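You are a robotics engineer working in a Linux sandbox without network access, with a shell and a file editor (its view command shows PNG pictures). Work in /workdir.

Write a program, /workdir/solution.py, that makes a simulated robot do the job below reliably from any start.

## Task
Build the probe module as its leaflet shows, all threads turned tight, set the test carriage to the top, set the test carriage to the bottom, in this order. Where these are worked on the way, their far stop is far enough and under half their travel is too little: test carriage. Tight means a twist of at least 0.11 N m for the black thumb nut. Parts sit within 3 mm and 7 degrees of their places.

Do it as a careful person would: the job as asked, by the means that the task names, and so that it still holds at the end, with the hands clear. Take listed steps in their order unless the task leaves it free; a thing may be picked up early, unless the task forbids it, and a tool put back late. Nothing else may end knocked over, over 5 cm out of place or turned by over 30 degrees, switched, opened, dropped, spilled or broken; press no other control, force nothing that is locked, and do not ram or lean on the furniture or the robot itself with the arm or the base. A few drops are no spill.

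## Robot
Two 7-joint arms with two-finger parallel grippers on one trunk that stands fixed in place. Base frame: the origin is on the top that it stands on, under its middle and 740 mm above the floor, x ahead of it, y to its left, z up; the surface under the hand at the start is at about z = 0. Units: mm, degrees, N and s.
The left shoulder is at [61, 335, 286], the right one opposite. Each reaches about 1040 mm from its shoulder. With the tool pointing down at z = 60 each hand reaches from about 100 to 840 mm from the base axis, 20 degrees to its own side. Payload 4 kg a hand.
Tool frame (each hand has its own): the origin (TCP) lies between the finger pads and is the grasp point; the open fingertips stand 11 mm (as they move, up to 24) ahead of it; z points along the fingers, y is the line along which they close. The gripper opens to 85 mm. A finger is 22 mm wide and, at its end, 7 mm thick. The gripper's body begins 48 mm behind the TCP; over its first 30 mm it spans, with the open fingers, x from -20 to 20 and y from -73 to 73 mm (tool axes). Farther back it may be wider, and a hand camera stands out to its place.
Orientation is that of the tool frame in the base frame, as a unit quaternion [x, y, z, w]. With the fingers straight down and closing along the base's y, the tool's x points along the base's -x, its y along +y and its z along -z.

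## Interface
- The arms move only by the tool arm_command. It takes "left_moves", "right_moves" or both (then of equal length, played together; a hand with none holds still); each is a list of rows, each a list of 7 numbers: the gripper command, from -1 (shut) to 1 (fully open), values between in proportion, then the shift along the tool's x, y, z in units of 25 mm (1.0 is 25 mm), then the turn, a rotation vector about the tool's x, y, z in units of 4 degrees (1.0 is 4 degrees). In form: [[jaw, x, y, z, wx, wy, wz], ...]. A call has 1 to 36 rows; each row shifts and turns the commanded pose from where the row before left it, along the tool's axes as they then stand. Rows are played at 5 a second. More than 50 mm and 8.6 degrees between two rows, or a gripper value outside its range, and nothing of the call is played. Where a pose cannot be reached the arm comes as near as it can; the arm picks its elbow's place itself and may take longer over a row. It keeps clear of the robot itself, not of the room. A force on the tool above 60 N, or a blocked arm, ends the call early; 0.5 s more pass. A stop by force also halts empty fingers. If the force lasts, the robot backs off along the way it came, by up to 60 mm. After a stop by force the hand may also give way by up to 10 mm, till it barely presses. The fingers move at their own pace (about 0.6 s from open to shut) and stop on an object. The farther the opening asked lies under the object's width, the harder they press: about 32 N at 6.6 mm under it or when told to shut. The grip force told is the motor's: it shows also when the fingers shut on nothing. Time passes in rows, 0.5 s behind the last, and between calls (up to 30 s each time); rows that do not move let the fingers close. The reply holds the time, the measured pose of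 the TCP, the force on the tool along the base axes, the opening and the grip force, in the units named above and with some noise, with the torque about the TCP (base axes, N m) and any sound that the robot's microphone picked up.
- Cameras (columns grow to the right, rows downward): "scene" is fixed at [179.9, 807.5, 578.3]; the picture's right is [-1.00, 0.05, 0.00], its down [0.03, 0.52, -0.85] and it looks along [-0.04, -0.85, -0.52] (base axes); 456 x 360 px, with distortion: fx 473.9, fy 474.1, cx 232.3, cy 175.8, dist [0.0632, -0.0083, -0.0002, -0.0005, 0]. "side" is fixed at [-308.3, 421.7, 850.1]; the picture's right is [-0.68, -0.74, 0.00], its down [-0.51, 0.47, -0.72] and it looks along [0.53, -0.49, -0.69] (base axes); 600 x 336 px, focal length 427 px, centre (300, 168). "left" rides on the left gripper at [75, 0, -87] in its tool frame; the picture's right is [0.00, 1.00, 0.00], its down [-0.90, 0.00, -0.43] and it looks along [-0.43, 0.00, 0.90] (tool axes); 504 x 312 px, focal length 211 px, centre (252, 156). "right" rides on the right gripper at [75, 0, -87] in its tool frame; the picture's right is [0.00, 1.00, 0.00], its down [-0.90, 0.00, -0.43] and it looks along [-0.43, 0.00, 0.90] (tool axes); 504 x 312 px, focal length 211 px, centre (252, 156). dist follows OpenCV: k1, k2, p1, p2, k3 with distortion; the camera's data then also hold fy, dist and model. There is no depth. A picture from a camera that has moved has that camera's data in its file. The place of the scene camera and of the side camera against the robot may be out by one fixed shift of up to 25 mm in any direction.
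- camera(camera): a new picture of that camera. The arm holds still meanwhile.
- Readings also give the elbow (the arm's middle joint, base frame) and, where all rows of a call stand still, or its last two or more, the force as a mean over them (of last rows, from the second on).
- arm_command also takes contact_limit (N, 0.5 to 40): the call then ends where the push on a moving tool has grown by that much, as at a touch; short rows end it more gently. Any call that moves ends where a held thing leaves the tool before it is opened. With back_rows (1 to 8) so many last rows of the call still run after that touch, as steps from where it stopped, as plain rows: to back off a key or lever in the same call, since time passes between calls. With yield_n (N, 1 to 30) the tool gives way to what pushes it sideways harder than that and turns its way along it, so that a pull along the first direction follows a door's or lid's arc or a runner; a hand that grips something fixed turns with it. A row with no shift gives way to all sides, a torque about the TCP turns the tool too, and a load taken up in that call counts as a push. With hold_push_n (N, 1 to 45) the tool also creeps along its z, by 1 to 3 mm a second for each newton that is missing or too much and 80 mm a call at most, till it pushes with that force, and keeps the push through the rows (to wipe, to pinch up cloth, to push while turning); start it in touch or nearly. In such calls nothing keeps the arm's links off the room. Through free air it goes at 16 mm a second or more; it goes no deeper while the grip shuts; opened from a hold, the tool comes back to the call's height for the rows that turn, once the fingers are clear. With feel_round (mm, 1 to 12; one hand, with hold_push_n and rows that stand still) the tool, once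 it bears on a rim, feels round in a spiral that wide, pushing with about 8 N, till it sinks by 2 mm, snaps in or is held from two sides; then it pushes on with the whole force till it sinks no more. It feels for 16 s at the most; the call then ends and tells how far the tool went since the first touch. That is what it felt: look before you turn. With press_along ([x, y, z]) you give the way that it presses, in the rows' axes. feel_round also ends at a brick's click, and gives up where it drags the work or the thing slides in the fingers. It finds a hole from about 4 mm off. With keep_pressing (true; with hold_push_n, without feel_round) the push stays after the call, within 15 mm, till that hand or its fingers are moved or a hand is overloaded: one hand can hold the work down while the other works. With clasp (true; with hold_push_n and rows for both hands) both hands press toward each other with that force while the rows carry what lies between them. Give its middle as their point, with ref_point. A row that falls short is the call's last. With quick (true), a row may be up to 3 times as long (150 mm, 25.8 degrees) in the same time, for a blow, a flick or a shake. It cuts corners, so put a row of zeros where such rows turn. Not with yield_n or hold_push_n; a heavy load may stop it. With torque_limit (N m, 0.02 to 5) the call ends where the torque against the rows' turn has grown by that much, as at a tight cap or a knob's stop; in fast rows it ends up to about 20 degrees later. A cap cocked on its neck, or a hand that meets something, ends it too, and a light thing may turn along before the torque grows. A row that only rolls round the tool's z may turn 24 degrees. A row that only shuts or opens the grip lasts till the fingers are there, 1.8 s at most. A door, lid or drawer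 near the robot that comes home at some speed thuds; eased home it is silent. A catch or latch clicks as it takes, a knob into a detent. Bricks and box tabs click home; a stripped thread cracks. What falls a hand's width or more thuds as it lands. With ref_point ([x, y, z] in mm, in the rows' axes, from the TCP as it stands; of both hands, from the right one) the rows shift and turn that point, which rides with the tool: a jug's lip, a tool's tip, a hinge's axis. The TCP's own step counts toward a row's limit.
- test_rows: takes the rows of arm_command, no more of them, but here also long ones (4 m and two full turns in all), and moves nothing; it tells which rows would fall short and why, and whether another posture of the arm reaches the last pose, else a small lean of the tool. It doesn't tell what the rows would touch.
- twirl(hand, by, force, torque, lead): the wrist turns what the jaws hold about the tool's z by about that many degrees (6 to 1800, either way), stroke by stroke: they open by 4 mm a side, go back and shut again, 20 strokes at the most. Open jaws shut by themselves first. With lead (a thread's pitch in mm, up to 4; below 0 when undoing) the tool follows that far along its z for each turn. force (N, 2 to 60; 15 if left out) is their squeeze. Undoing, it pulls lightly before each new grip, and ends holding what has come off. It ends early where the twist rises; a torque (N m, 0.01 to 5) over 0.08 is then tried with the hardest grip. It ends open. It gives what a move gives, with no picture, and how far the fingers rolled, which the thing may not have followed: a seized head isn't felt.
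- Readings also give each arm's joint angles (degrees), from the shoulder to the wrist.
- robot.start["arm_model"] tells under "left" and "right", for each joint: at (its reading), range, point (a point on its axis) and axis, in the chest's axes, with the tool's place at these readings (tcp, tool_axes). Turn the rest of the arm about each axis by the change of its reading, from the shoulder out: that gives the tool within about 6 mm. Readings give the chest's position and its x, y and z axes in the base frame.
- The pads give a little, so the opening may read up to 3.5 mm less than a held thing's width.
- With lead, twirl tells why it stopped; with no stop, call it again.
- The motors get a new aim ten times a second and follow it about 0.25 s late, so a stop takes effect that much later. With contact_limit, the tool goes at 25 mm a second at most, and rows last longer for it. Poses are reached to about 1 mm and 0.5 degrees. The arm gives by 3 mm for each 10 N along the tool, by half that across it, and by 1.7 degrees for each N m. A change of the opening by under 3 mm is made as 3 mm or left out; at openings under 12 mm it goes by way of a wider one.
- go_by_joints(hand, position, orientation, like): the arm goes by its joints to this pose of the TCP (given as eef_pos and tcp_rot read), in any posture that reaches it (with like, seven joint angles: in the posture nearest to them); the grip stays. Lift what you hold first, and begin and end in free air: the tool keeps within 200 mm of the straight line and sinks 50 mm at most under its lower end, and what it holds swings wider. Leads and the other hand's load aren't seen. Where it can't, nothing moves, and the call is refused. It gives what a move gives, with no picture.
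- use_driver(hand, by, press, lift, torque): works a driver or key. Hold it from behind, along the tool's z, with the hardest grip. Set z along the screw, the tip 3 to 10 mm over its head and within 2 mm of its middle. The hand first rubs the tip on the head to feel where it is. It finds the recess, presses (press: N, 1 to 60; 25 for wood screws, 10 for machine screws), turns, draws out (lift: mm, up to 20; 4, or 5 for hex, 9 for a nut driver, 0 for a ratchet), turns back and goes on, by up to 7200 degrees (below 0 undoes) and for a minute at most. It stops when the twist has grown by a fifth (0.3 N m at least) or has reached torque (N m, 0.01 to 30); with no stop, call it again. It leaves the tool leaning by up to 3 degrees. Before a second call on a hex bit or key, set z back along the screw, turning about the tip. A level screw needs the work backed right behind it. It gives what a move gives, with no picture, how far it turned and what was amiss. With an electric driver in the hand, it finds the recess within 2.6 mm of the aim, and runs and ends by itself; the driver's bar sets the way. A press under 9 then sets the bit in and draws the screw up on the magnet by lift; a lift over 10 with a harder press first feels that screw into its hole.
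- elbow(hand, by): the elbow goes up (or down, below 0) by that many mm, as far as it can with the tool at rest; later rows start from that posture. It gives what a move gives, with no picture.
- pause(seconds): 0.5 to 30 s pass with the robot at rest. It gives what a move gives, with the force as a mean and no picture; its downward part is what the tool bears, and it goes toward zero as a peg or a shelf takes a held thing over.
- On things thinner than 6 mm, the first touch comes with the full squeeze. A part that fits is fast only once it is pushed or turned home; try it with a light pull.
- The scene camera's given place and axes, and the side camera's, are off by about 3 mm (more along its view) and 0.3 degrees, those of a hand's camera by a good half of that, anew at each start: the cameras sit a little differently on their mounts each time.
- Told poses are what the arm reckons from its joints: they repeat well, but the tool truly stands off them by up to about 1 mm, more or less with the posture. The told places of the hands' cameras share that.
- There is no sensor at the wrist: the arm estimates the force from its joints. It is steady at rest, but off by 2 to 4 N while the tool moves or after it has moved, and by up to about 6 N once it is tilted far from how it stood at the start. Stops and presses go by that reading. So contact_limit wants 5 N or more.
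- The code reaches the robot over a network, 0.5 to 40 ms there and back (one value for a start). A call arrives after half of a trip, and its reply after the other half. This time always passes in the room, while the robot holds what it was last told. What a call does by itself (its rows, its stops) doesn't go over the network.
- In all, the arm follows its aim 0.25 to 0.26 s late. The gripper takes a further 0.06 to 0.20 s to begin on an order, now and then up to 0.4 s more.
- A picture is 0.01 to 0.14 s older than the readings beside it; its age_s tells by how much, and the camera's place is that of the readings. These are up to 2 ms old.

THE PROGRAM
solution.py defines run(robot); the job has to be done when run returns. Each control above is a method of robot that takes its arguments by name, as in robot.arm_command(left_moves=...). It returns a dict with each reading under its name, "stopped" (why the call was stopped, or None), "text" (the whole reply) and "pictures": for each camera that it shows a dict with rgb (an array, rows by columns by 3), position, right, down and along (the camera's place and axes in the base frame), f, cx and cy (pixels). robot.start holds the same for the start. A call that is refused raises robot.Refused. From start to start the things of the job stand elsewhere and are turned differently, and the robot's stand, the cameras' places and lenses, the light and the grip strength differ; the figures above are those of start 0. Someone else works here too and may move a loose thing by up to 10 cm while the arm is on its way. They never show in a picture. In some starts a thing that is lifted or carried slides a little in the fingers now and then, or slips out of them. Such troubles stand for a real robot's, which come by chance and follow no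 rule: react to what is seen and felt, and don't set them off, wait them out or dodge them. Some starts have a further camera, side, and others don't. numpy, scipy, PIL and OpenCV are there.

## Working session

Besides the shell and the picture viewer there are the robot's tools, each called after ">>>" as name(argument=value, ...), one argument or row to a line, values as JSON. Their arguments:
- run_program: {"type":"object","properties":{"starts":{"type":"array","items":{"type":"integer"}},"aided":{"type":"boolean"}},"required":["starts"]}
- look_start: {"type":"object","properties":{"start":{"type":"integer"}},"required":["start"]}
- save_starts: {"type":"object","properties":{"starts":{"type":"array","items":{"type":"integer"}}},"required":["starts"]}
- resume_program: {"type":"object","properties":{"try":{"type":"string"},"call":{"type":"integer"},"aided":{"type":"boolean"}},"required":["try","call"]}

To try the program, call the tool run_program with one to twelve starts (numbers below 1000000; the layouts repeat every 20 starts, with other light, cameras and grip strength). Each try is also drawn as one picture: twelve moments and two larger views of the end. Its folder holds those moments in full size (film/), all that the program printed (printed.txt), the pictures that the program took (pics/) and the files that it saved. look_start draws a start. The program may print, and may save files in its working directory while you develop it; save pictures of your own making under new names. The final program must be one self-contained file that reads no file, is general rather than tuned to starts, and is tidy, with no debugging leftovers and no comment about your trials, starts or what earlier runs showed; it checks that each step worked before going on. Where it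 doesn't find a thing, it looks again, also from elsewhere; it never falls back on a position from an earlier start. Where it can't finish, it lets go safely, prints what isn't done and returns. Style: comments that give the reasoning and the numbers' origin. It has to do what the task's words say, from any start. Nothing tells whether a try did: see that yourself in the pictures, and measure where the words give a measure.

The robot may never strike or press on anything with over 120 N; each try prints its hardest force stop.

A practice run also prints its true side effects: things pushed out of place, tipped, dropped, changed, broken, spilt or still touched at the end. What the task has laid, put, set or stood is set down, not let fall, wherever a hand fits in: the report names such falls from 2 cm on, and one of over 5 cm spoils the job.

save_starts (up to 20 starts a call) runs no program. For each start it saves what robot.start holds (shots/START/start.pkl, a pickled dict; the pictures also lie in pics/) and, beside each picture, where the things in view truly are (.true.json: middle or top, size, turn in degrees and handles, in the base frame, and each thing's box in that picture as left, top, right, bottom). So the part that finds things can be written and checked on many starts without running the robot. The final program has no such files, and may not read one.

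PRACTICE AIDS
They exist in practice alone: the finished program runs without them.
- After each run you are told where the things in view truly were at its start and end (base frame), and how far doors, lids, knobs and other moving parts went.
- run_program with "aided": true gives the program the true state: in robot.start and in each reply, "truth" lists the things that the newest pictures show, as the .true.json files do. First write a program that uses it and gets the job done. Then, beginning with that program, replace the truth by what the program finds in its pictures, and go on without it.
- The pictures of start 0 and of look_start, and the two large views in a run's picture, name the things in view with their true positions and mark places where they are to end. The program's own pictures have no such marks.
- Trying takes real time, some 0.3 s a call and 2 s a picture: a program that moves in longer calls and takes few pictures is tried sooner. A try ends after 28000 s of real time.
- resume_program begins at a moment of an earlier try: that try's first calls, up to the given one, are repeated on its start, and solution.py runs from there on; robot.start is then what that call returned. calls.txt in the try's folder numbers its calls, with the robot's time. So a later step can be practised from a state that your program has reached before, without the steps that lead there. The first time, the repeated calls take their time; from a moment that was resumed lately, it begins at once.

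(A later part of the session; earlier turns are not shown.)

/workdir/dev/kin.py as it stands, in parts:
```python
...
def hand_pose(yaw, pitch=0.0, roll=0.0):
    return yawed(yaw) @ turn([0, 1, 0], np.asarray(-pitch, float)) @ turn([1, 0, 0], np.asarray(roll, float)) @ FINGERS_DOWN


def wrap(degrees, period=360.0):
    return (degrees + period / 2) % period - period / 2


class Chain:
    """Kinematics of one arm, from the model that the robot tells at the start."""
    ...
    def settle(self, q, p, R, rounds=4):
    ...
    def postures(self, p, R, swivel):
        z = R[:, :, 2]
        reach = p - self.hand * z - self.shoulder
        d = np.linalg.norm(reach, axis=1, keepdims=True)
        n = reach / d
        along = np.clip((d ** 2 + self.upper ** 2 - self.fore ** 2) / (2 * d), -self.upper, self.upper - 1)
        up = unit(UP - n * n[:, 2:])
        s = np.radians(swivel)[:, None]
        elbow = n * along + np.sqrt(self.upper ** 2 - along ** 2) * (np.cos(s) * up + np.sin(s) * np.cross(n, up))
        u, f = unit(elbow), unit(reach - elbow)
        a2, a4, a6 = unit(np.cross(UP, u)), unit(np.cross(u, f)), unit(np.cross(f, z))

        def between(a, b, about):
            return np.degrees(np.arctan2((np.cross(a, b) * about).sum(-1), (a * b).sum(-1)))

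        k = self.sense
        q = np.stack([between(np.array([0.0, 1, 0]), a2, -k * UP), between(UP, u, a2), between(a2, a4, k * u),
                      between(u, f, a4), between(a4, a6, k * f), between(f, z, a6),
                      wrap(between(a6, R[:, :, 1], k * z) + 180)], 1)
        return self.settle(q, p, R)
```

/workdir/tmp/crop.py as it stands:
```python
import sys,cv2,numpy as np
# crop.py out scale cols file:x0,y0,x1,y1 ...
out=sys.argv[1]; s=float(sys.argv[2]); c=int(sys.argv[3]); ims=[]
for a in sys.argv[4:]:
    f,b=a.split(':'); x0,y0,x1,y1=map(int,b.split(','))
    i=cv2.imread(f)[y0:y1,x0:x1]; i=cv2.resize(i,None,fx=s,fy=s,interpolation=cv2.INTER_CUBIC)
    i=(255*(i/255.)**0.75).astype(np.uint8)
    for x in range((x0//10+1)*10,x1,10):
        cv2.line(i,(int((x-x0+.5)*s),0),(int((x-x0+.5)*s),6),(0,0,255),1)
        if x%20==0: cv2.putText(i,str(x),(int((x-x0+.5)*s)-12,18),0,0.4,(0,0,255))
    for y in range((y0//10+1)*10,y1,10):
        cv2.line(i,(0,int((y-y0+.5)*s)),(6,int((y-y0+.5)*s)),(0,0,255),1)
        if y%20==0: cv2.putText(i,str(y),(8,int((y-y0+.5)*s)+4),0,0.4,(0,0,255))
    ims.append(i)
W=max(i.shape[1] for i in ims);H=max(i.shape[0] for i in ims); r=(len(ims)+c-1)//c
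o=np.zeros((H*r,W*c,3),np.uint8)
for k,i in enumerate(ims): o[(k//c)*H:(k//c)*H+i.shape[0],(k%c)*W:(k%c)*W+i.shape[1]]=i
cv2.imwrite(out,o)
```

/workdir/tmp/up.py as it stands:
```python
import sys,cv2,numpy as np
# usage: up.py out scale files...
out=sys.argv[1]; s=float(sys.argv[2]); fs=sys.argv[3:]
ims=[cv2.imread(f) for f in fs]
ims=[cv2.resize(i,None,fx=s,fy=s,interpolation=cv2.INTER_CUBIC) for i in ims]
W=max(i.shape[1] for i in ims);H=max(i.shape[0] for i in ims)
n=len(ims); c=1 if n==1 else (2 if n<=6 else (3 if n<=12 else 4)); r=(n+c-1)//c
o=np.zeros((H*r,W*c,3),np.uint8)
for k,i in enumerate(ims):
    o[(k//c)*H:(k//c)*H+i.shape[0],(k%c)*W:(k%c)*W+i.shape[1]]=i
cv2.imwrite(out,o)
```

View /workdir/tmp/a.png

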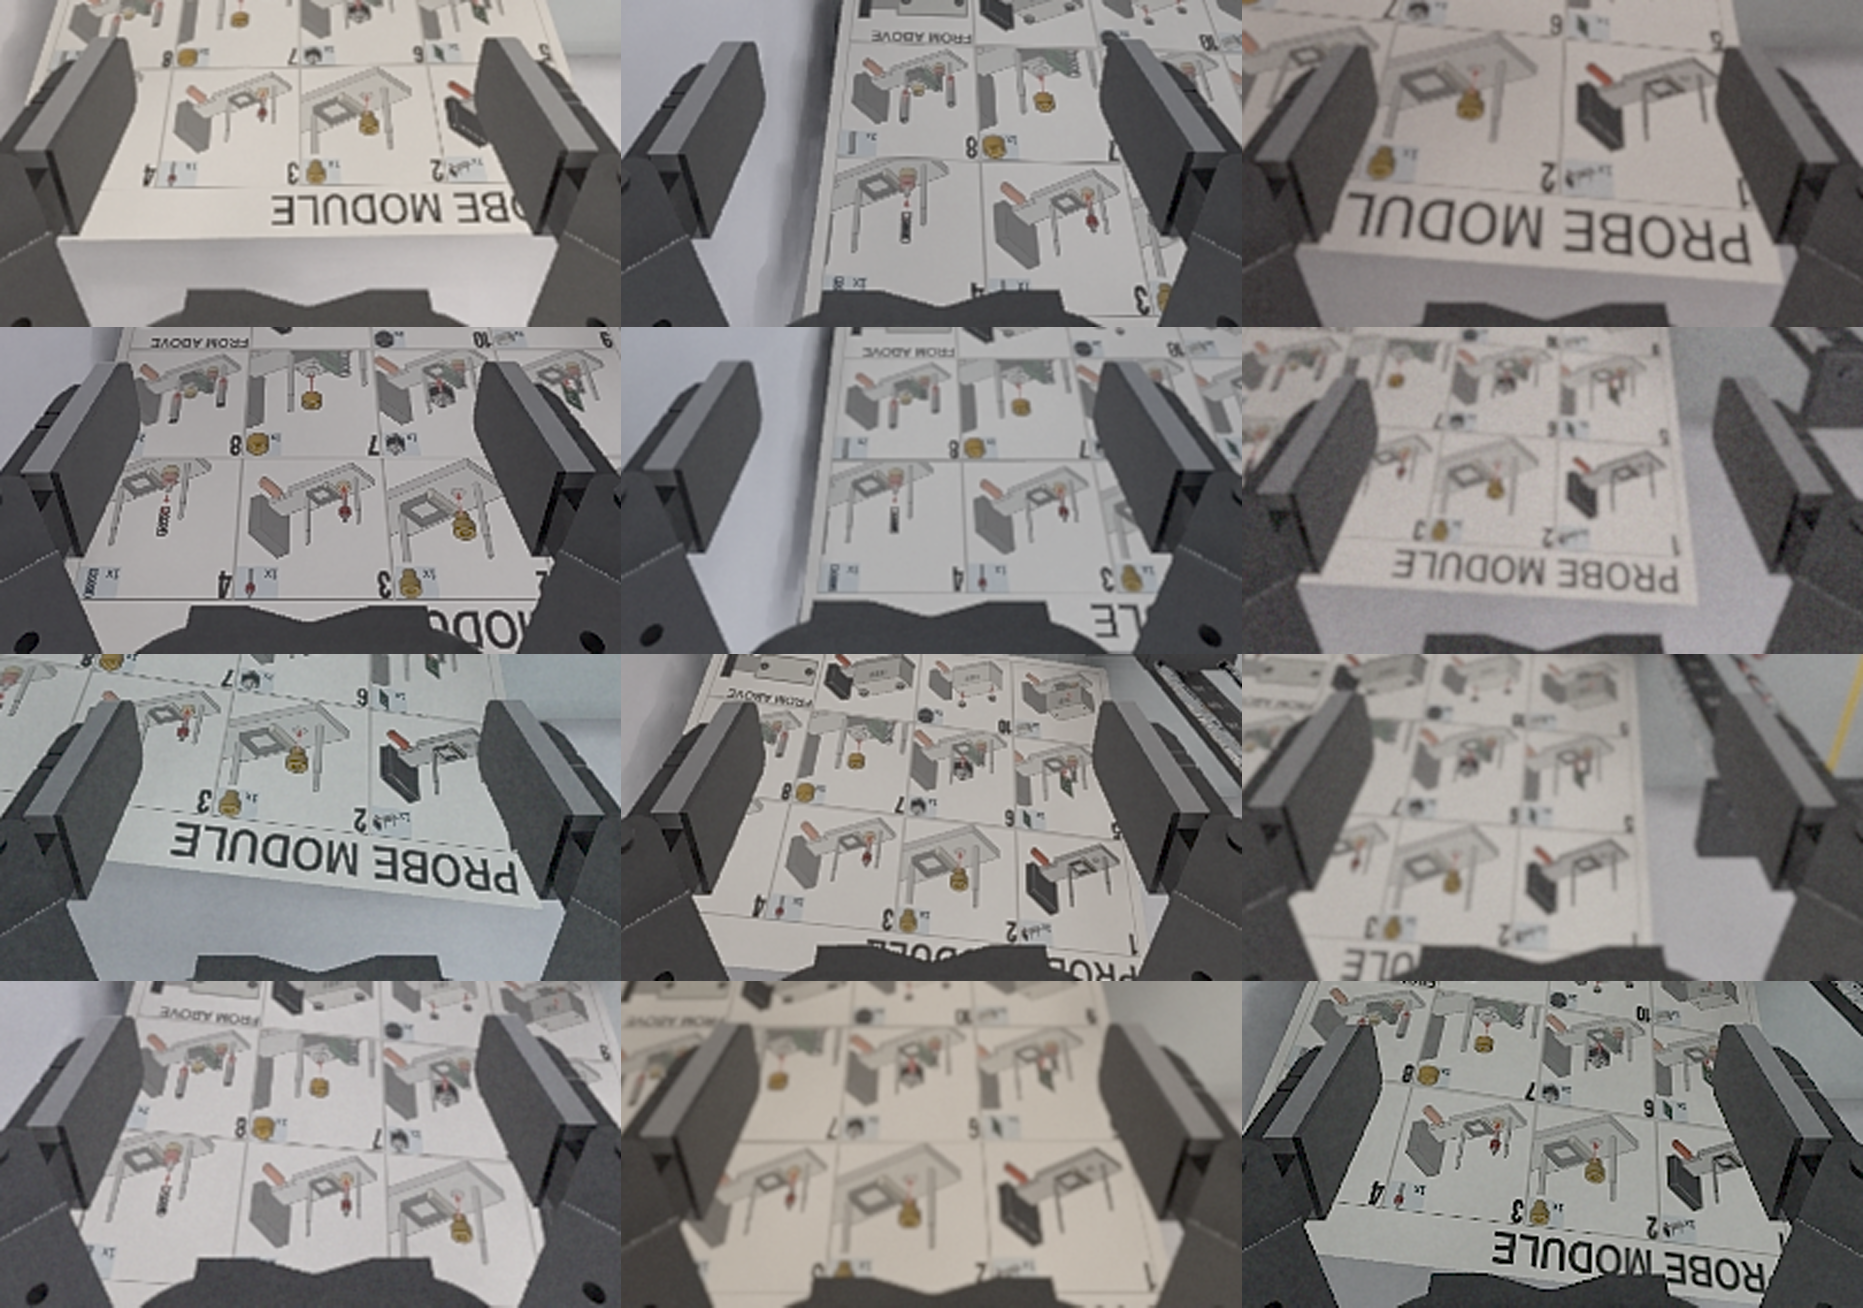

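```bash
cd /workdir; cat > dev/e4.py <<'E'
import time
class A:
    def __init__(s,bot,name):
        s.bot=bot;s.name=name;s.ch=Chain(bot.robot.start['arm_model'][name],np.array(bot.robot.start['chest position']));s.jaw=1.
    p=property(lambda s:np.array(s.bot.last[s.name+'_eef_pos'],float))
    R=property(lambda s:Rotation.from_quat(s.bot.last[s.name+'_tcp_rot']).as_matrix())
    q=property(lambda s:np.array(s.bot.last[s.name+'_joint angles'],float))
    F=property(lambda s:np.array(s.bot.last[s.name+'_wrist_force'],float))
    w=property(lambda s:s.bot.last[s.name+'_gripper_width'])
    def cmd(s,rows,**k):
        r=s.bot.robot.arm_command(**{s.name+'_moves':[[float(x) for x in r] for r in rows]},**k); s.bot.last=r
        if r['stopped']: print('STOP',r['stopped'])
        return r
    def line(s,p,R=None,step=40,still=1,**k):
        p=np.array(p,float);p0=s.p;R0=s.R;R=R0 if R is None else R
        rv=Rotation.from_matrix(R0.T@R).as_rotvec(degrees=True)
        n=int(max(1,np.ceil(np.linalg.norm(p-p0)/step),np.ceil(np.linalg.norm(rv)/8)))
        rows=[];Rc=R0
        for i in range(n):
            rows.append([s.jaw,*(Rc.T@(p-p0)/n/25),*(rv/n/4)]);Rc=Rc@Rotation.from_rotvec(rv/n,degrees=True).as_matrix()
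        return s.cmd(rows+[[s.jaw,0,0,0,0,0,0]]*still,**k)
    def joints(s,p,R,sw=0):
        p=np.array(p,float)
        q,e=s.ch.postures(p[None],R[None],np.array([sw*1.]))
        t0=s.bot.last['time'];q0=s.q
        s.bot.last=r=s.bot.robot.go_by_joints(hand=s.name,position=p.tolist(),orientation=Rotation.from_matrix(R).as_quat().tolist(),like=q[0].tolist())
        print(s.name,'gbj',p,'dq',np.abs(q[0]-q0).max().round(),'dt',round(r['time']-t0,1),'err',(s.p-p).round(1),'qerr',(s.q-q[0]).round(1),r['stopped'])
    def grip(s,w,n=1):
        s.jaw=float(np.clip(w/42.5-1,-1,1)); return s.cmd([[s.jaw,0,0,0,0,0,0]]*n)
    def shot(s):
        s.bot.last=r=s.bot.robot.camera(camera=s.name); return r
class B:
    def __init__(s,robot):
        s.robot=robot;s.last=robot.start;s.L=A(s,'left');s.R=A(s,'right')
E
cat > dev/e5.py <<'E'
def run(robot):
    b=B(robot);a=b.L
    b.R.joints([330,-280,350],hand_pose(0),0)
    t=time.time()
    for p,yaw,pit,sw in [((300,112,380),0,0,0),((330,53,200),0,0,0),((300,53,160),0,0,0),((280,53,155),0,0,0),((290,53,170),45,0,0),((290,53,170),90,0,0),((290,110,170),90,0,0),((290,53,170),0,0,0),((290,53,170),-30,0,0),((290,53,170),-60,0,-30),((290,53,170),-90,0,-45),((290,150,130),-90,25,-45),((330,200,200),-90,40,-45),((300,150,400),0,0,0),((440,53,380),0,0,0),((440,150,380),0,0,0),((330,280,350),0,0,0)]:
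        a.joints(p,hand_pose(yaw,pit),sw); a.line(p,hand_pose(yaw,pit)); print('   ',(a.p-p).round(1),a.F); a.shot()
    a=b.R
    for p,yaw,pit,sw in [((300,-50,380),0,0,0),((330,53,200),0,0,0),((290,53,160),0,0,0),((290,53,170),-45,0,0),((290,53,170),-90,0,0),((290,0,170),-90,0,0),((290,53,170),0,0,0),((290,53,170),45,0,0),((290,-40,140),60,20,30),((330,-80,200),70,35,30)]:
        a.joints(p,hand_pose(yaw,pit),sw); a.line(p,hand_pose(yaw,pit)); print('   ',(a.p-p).round(1),a.F); a.shot()
    print(time.time()-t)
E
cat dev/kin.py dev/e4.py dev/e5.py > solution.py
```

```text
(no output)
```

>>> run_program(
  starts=[0],
)

```text
start 0: the program crashed; ended at 6 s after 4 calls; force stops 0; side effects: none; picture: runs/005_start0/film.png
truly, at the start (base frame, mm): brass guide bush middle [92.0, 116.0, 10.0], turned -79.0 degrees; red probe plunger middle [244.0, 233.0, 28.0], turned -174.0 degrees; blue coil spring middle [250.0, 306.0, 17.0], turned 58.0 degrees; green sensor board middle [382.0, 229.0, 20.0], turned -67.0 degrees; small square motor middle [163.0, -124.0, 21.0], turned 91.0 degrees; spacer tube middle [135.0, -43.0, 29.0], turned -44.0 degrees; spacer tube middle [163.0, -208.0, 29.0], turned 21.0 degrees; white module cover middle [230.0, -303.0, 30.0], turned 149.0 degrees; yellow encoder wheel middle [302.0, -105.0, 6.0], turned 110.0 degrees; black thumb nut middle [355.0, 86.0, 7.0], turned 80.0 degrees; black thumb nut middle [300.0, -56.0, 7.0], turned -7.0 degrees; test carriage middle [365.0, 53.0, 63.0], slid to 0.0 (shut 0.0, open 150.0); probe module leaflet middle [584.0, -199.0, 133.0], turned -89.0 degrees; wooden parts holder middle [341.0, 212.0, 12.0], turned -67.0 degrees; purple motor driver middle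 [355.0, 355.0, 13.0], turned -90.0 degrees; yellow fuse module middle [285.0, 355.0, 14.0], turned -90.0 degrees
truly, at the end (base frame, mm): brass guide bush middle [92.0, 116.0, 10.0], turned -79.0 degrees; red probe plunger middle [244.0, 233.0, 28.0], turned -174.0 degrees; blue coil spring middle [250.0, 306.0, 17.0], turned 58.0 degrees; green sensor board middle [382.0, 229.0, 20.0], turned -67.0 degrees; small square motor middle [163.0, -124.0, 21.0], turned 91.0 degrees; spacer tube middle [135.0, -43.0, 29.0], turned -44.0 degrees; spacer tube middle [163.0, -208.0, 29.0], turned 21.0 degrees; white module cover middle [230.0, -303.0, 30.0], turned 149.0 degrees; yellow encoder wheel middle [302.0, -105.0, 6.0], turned 110.0 degrees; black thumb nut middle [355.0, 86.0, 7.0], turned 80.0 degrees; black thumb nut middle [300.0, -56.0, 7.0], turned -7.0 degrees; test carriage middle [365.0, 53.0, 63.0], slid to 0.0 (shut 0.0, open 150.0); probe module leaflet middle [584.0, -199.0, 133.0], turned -89.0 degrees; wooden parts holder middle [341.0, 212.0, 12.0], turned -67.0 degrees; yellow fuse module middle [285.0, 355.0, 14.0], turned -90.0 degrees; purple motor driver middle [355.0, 355.0, 13.0], turned -90.0 degrees
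truly, parts that move: test carriage slides from 0 (shut) to 150 (open) mm: 0 at the start, 0 to 0 on the way, 0 at the end
right gbj [ 330. -280.  350.] dq 160.0 dt 2.8 err [66.5 56.8 45.7] qerr [132.6   5.5 112.8 -18.6   6.3   6.7 -18.9] stopped (right hand): the arm was blocked; the commanded pose is now the measured one
left gbj [300. 112. 380.] dq 27.0 dt 1.8 err [ 0.   0.  -0.4] qerr [-6.8  0.3 -7.1 -0.2  0.3  0.1 -0.3] None
    [0.2 0.1 0.5] [-0.2 -0.5  0.2]
Traceback (most recent call last):
  File "solution.py", line 129, in run
    a.joints(p,hand_pose(yaw,pit),sw); a.line(p,hand_pose(yaw,pit)); print('   ',(a.p-p).round(1),a.F); a.shot()
    ~~~~~~~~^^^^^^^^^^^^^^^^^^^^^^^^^
  File "solution.py", line 114, in joints
    t0=s.bot.last['time'];q0=s.q
       ~~~~~~~~~~^^^^^^^^
KeyError: 'time'
```

```bash
cd /workdir; head -34 runs/005_start0/printed.txt | paste - - | cut -c1-220;  ls runs/005_start0/pics/*.png | xargs -n1 basename | tr '\n' ' '
```

```text
right gbj [ 330. -280.  350.] dq 160.0 dt 2.8 err [66.5 56.8 45.7] qerr [132.6   5.5 112.8 -18.6   6.3   6.7 -18.9] stopped (right hand): the arm was blocked; the commanded pose is now the measured one	left gbj [300. 112
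    [0.2 0.1 0.5] [-0.2 -0.5  0.2]	Traceback (most recent call last):
  File "<frozen runpy>", line 203, in _run_module_as_main	  File "<frozen runpy>", line 88, in _run_code
  File "solution.py", line 129, in run	    a.joints(p,hand_pose(yaw,pit),sw); a.line(p,hand_pose(yaw,pit)); print('   ',(a.p-p).round(1),a.F); a.shot()
    ~~~~~~~~^^^^^^^^^^^^^^^^^^^^^^^^^	  File "solution.py", line 114, in joints
    t0=s.bot.last['time'];q0=s.q	       ~~~~~~~~~~^^^^^^^^
KeyError: 'time'	
000_left.png 000_right.png 000_scene.png 000_side.png 005_left.png 
```

```bash
cd /workdir; python3 - <<'E'
s=open('dev/kin.py').read()
s=s.replace("""        return self.settle(q, p, R)""","""        back = np.abs(q[:, 2]) > 100
        q[back, :3] = wrap(q[back, :3] * [1, -1, 1] + [180, 0, 180])
        return self.settle(q, p, R)""")
open('dev/kin.py','w').write(s)
s=open('dev/e4.py').read()
s=s.replace("s.bot.last=r=s.bot.robot.camera(camera=s.name); return r","r=s.bot.robot.camera(camera=s.name); return r")
open('dev/e4.py','w').write(s)
E
cat dev/kin.py dev/e4.py dev/e5.py > solution.py
```

```text
(no output)
```

>>> run_program(
  starts=[0],
)

```text
start 0: the program ran to its end; ended at 123 s after 82 calls; force stops 0; side effects: none; picture: runs/006_start0/film.png
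truly, at the start (base frame, mm): brass guide bush middle [92.0, 116.0, 10.0], turned -79.0 degrees; red probe plunger middle [244.0, 233.0, 28.0], turned -174.0 degrees; blue coil spring middle [250.0, 306.0, 17.0], turned 58.0 degrees; green sensor board middle [382.0, 229.0, 20.0], turned -67.0 degrees; small square motor middle [163.0, -124.0, 21.0], turned 91.0 degrees; spacer tube middle [135.0, -43.0, 29.0], turned -44.0 degrees; spacer tube middle [163.0, -208.0, 29.0], turned 21.0 degrees; white module cover middle [230.0, -303.0, 30.0], turned 149.0 degrees; yellow encoder wheel middle [302.0, -105.0, 6.0], turned 110.0 degrees; black thumb nut middle [355.0, 86.0, 7.0], turned 80.0 degrees; black thumb nut middle [300.0, -56.0, 7.0], turned -7.0 degrees; test carriage middle [365.0, 53.0, 63.0], slid to 0.0 (shut 0.0, open 150.0); probe module leaflet middle [584.0, -199.0, 133.0], turned -89.0 degrees; wooden parts holder middle [341.0, 212.0, 12.0], turned -67.0 degrees; purple motor driver middle [355.0, 355.0, 13.0], turned -90.0 degrees; yellow fuse module middle [285.0, 355.0, 14.0], turned -90.0 degrees
truly, at the end (base frame, mm): brass guide bush middle [92.0, 116.0, 10.0], turned -79.0 degrees; red probe plunger middle [244.0, 233.0, 28.0], turned -174.0 degrees; blue coil spring middle [250.0, 306.0, 17.0], turned 58.0 degrees; green sensor board middle [382.0, 229.0, 20.0], turned -67.0 degrees; small square motor middle [163.0, -124.0, 21.0], turned 91.0 degrees; spacer tube middle [135.0, -43.0, 29.0], turned -44.0 degrees; spacer tube middle [163.0, -208.0, 29.0], turned 21.0 degrees; white module cover middle [230.0, -303.0, 30.0], turned 149.0 degrees; yellow encoder wheel middle [302.0, -105.0, 6.0], turned 110.0 degrees; black thumb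 nut middle [355.0, 86.0, 7.0], turned 80.0 degrees; black thumb nut middle [300.0, -56.0, 7.0], turned -7.0 degrees; test carriage middle [365.0, 53.0, 63.0], slid to 0.0 (shut 0.0, open 150.0); wooden parts holder middle [341.0, 212.0, 12.0], turned -67.0 degrees; probe module leaflet middle [584.0, -199.0, 133.0], turned -89.0 degrees; yellow fuse module middle [285.0, 355.0, 14.0], turned -90.0 degrees; purple motor driver middle [355.0, 355.0, 13.0], turned -90.0 degrees
truly, parts that move: test carriage slides from 0 (shut) to 150 (open) mm: 0 at the start, 0 to 0 on the way, 0 at the end
2.3]
left gbj [330. 200. 200.] dq 58.0 dt 3.8 err [-0.1 -0.2  0.1] qerr [ 0.2 -1.7  1.5  0.  -3.   0.1  3.5] None
    [-0.2 -0.3  0. ] [-2.1  0.7 -1.6]
left gbj [300. 150. 400.] dq 237.0 dt 12.6 err [ 0.  -0.3  0.1] qerr [-15.7   0.5 -15.2  -0.5  -0.3   0.1   0.1] None
    [ 0.   0.8 -0.1] [-0.8 -1.4 -1. ]
left gbj [440.  53. 380.] dq 25.0 dt 1.9 err [ 0.5 -0.7 -0.8] qerr [-1.8  0.4 -2.8 -0.5  0.9  0.3 -0.5] None
    [-0.8  0.5  0.2] [-0.8 -0.2 -2.6]
left gbj [440. 150. 380.] dq 12.0 dt 1.3 err [-0.4  0.6 -0.1] qerr [-1.3 -0.3 -1.8  0.3  0.4 -0.5 -0.6] None
    [ 0.7 -0.8 -0.1] [-0.3 -0.4 -0.8]
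left gbj [330. 280. 350.] dq 28.0 dt 2.0 err [-0.8  0.7  0.2] qerr [ 2.5 -0.3  2.4  0.2  0.1 -0.1 -0.2] None
    [ 0.5 -0.6  0.1] [-0.3 -1.4  0.5]
right gbj [300. -50. 380.] dq 40.0 dt 2.7 err [-0.5  0.7 -0.2] qerr [-2.3  0.1 -2.9 -0.1  0.4 -0.  -0.4] None
    [ 0.3 -0.3  0. ] [ 1.6 -1.2 -0.9]
right gbj [330.  53. 200.] dq 26.0 dt 2.2 err [-0.1  0.1  0.1] qerr [-1.7  0.1 -2.5 -0.1  1.4  0.  -1.2] None
    [-0.3  0.1  0.1] [ 1.6 -0.8 -0.1]
right gbj [290.  53. 160.] dq 8.0 dt 1.2 err [-0.5  0.5 -0.8] qerr [ 2.   0.   2.6  0.1 -1.4 -0.   1.2] None
    [ 0.8 -0.7  0.8] [ 1.9 -1.2  0.4]
right gbj [290.  53. 170.] dq 46.0 dt 3.0 err [-0.1  0.3  0.3] qerr [ 2.6  0.1  3.6 -0.2 -2.   0.4  1.6] None
    [ 0.  -0.5  0.1] [ 1.5 -1.2  0.4]
right gbj [290.  53. 170.] dq 47.0 dt 3.1 err [-0.1 -0.4 -0.5] qerr [-0.8  0.  -1.1  0.1  0.5  0.  -0.6] None
    [0.2 0.2 0.2] [ 1.4 -1.5  0.4]
right gbj [290.   0. 170.] dq 8.0 dt 1.1 err [ 0.1 -0.8 -0.1] qerr [-1.  -0.1 -1.3  0.3  0.8 -0.2 -0.7] None
    [0.2 0.7 0.1] [ 0.8 -0.6 -0.3]
right gbj [290.  53. 170.] dq 86.0 dt 5.1 err [ 0.  -0.6 -0.2] qerr [ 1.5  0.   2.1 -0.  -1.2  0.2  0.9] None
    [ 0.   0.4 -0.4] [ 1.7 -2.3  1.9]
right gbj [290.  53. 170.] dq 44.0 dt 2.8 err [ 0.1 -0.2 -0.3] qerr [-3.1  0.1 -4.2 -0.   2.3 -0.1 -2. ] None
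    [ 0.  -0.1 -0.3] [ 1.3  1.1 -0.5]
right gbj [290. -40. 140.] dq 64.0 dt 3.9 err [-0.1  0.3  0.5] qerr [ 0.1 -0.  -0.1 -0.2 -0.6  0.4  0.5] None
    [ 0.  -0.7 -0.8] [ 0.2  1.2 -0.5]
right gbj [330. -80. 200.] dq 292.0 dt 6.9 err [-47.4  24.2 -46.3] qerr [ 26.8   1.8  10.5  -2.4  21.9  10.3 186.2] stopped (right hand): the arm was blocked (upper arm on something outside); the commanded pose is now the measured one
STOP stopped in row 3 (right hand): the arm was blocked (upper arm on something outside); the commanded pose is now the measured one
    [-47.8  25.5 -43.9] [ 2.1  0.4 -1.3]
65.85369992256165
```

```bash
cd /workdir; head -36 runs/006_start0/printed.txt | paste - - | cut -c1-220;  ls runs/006_start0/pics/*.png | xargs -n1 basename | tr '\n' ' '; python3 tmp/up.py tmp/a.png 0.8 $(ls runs/006_start0/pics/*.png | grep -v 000_)
```

```text
right gbj [ 330. -280.  350.] dq 41.0 dt 2.5 err [-0.6  0.2  0.1] qerr [-1.5 -0.1 -1.6  0.1  0.  -0.1  0. ] None	left gbj [300. 112. 380.] dq 27.0 dt 1.9 err [-0.2 -0.3 -0.1] qerr [-6.8  0.2 -7.4 -0.2  0.6  0.  -0.6] Non
    [0.4 0.5 0. ] [-1.5  0.5 -0.5]	left gbj [330.  53. 200.] dq 31.0 dt 2.3 err [ 0.  -0.4 -0.3] qerr [-2.8  0.4 -3.7 -0.5  1.4  0.4 -1.3] None
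    [-0.1 -0.1 -0.1] [-1.6 -1.8  0.1]	left gbj [300.  53. 160.] dq 8.0 dt 1.2 err [ 0.1 -0.1 -0.3] qerr [ 1.6 -0.   2.1  0.1 -0.9 -0.2  1.1] None
    [ 0.4 -0.1  0.1] [0.8 0.  1.7]	left gbj [280.  53. 155.] dq 4.0 dt 0.9 err [-0.1 -0.3  0. ] qerr [-0.7 -0.1 -0.9 -0.   0.4 -0.1 -0.3] None
    [ 0.3 -0.3  0. ] [1.2 0.  0.6]	left gbj [290.  53. 170.] dq 44.0 dt 3.0 err [-0.1  0.1  0. ] qerr [ 0.6 -0.1  0.7  0.1 -0.2 -0.1  0.3] None
    [-0.1  0.  -0.2] [-1.5 -0.4 -1.7]	left gbj [290.  53. 170.] dq 45.0 dt 3.0 err [ 0.1 -0.2 -0.3] qerr [-1.   0.1 -1.2 -0.1  0.5  0.1 -0.3] None
    [ 0.2 -0.2 -0.2] [-1.4 -0.1 -1.2]	left gbj [290. 110. 170.] dq 7.0 dt 1.1 err [ 0.2  0.4 -0.4] qerr [-0.6  0.  -0.6  0.1  0.1 -0.1  0.2] None
    [ 0.3 -0.1  0.5] [-1.1 -1.  -1.1]	left gbj [290.  53. 170.] dq 83.0 dt 4.9 err [ 0.5 -0.4  0. ] qerr [-2.4  0.1 -3.3 -0.2  1.6 -0.  -1.5] None
    [-0.2  0.8  0.1] [ 0.   0.6 -1.1]	left gbj [290.  53. 170.] dq 31.0 dt 2.3 err [0.2 0.2 0. ] qerr [-4.2  0.3 -5.  -0.3  1.8  0.2 -1.9] None
    [ 0.   0.3 -0.1] [-0.5 -0.9  0. ]	left gbj [290.  53. 170.] dq 58.0 dt 3.3 err [-0.2  0.2 -0.2] qerr [ 0.1 -0.   0.1  0.  -0.   0.  -0.3] None
    [-0.2  0.2 -0.3] [-2.4 -0.1 -1.8]	left gbj [290.  53. 170.] dq 17.0 dt 1.5 err [-0.1 -0.2 -0.2] qerr [-0.2  0.4 -0.6  0.2  0.6  0.2 -0.4] None
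    [0.3 0.3 0.1] [ 0.9 -0.7  0.4]	left gbj [290. 150. 130.] dq 334.0 dt 17.1 err [ 0.2 -0.1  0.1] qerr [ 0.6 -3.1  3.2  0.2 -6.2 -3.1  6.9] None
    [-0.6  0.   0. ] [-0.7  0.3 -2.3]	left gbj [330. 200. 200.] dq 58.0 dt 3.8 err [-0.1 -0.2  0.1] qerr [ 0.2 -1.7  1.5  0.  -3.   0.1  3.5] None
    [-0.2 -0.3  0. ] [-2.1  0.7 -1.6]	left gbj [300. 150. 400.] dq 237.0 dt 12.6 err [ 0.  -0.3  0.1] qerr [-15.7   0.5 -15.2  -0.5  -0.3   0.1   0.1] None
    [ 0.   0.8 -0.1] [-0.8 -1.4 -1. ]	left gbj [440.  53. 380.] dq 25.0 dt 1.9 err [ 0.5 -0.7 -0.8] qerr [-1.8  0.4 -2.8 -0.5  0.9  0.3 -0.5] None
    [-0.8  0.5  0.2] [-0.8 -0.2 -2.6]	left gbj [440. 150. 380.] dq 12.0 dt 1.3 err [-0.4  0.6 -0.1] qerr [-1.3 -0.3 -1.8  0.3  0.4 -0.5 -0.6] None
    [ 0.7 -0.8 -0.1] [-0.3 -0.4 -0.8]	left gbj [330. 280. 350.] dq 28.0 dt 2.0 err [-0.8  0.7  0.2] qerr [ 2.5 -0.3  2.4  0.2  0.1 -0.1 -0.2] None
    [ 0.5 -0.6  0.1] [-0.3 -1.4  0.5]	right gbj [300. -50. 380.] dq 40.0 dt 2.7 err [-0.5  0.7 -0.2] qerr [-2.3  0.1 -2.9 -0.1  0.4 -0.  -0.4] None
000_left.png 000_right.png 000_scene.png 000_side.png 005_left.png 008_left.png 012_left.png 015_left.png 019_left.png 022_left.png 026_left.png 030_left.png 033_left.png 037_left.png 040_left.png 044_left.png 048_left.png 052_left.png 055_left.png 059_left.png 062_left.png 066_right.png 069_right.png 073_right.png 076_right.png 080_right.png 083_right.png 087_right.png 090_right.png 094_right.png 098_right.png 
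```

```bash
cd /workdir; P=runs/006_start0/pics; python3 tmp/crop.py tmp/a.png 2 2 $P/048_left.png:0,0,504,312 $P/055_left.png:0,0,504,312 $P/059_left.png:0,0,504,312 $P/094_right.png:0,0,504,312 $P/005_left.png:0,0,504,312 $P/015_left.png:0,0,504,312
```

```text
(no output)
```

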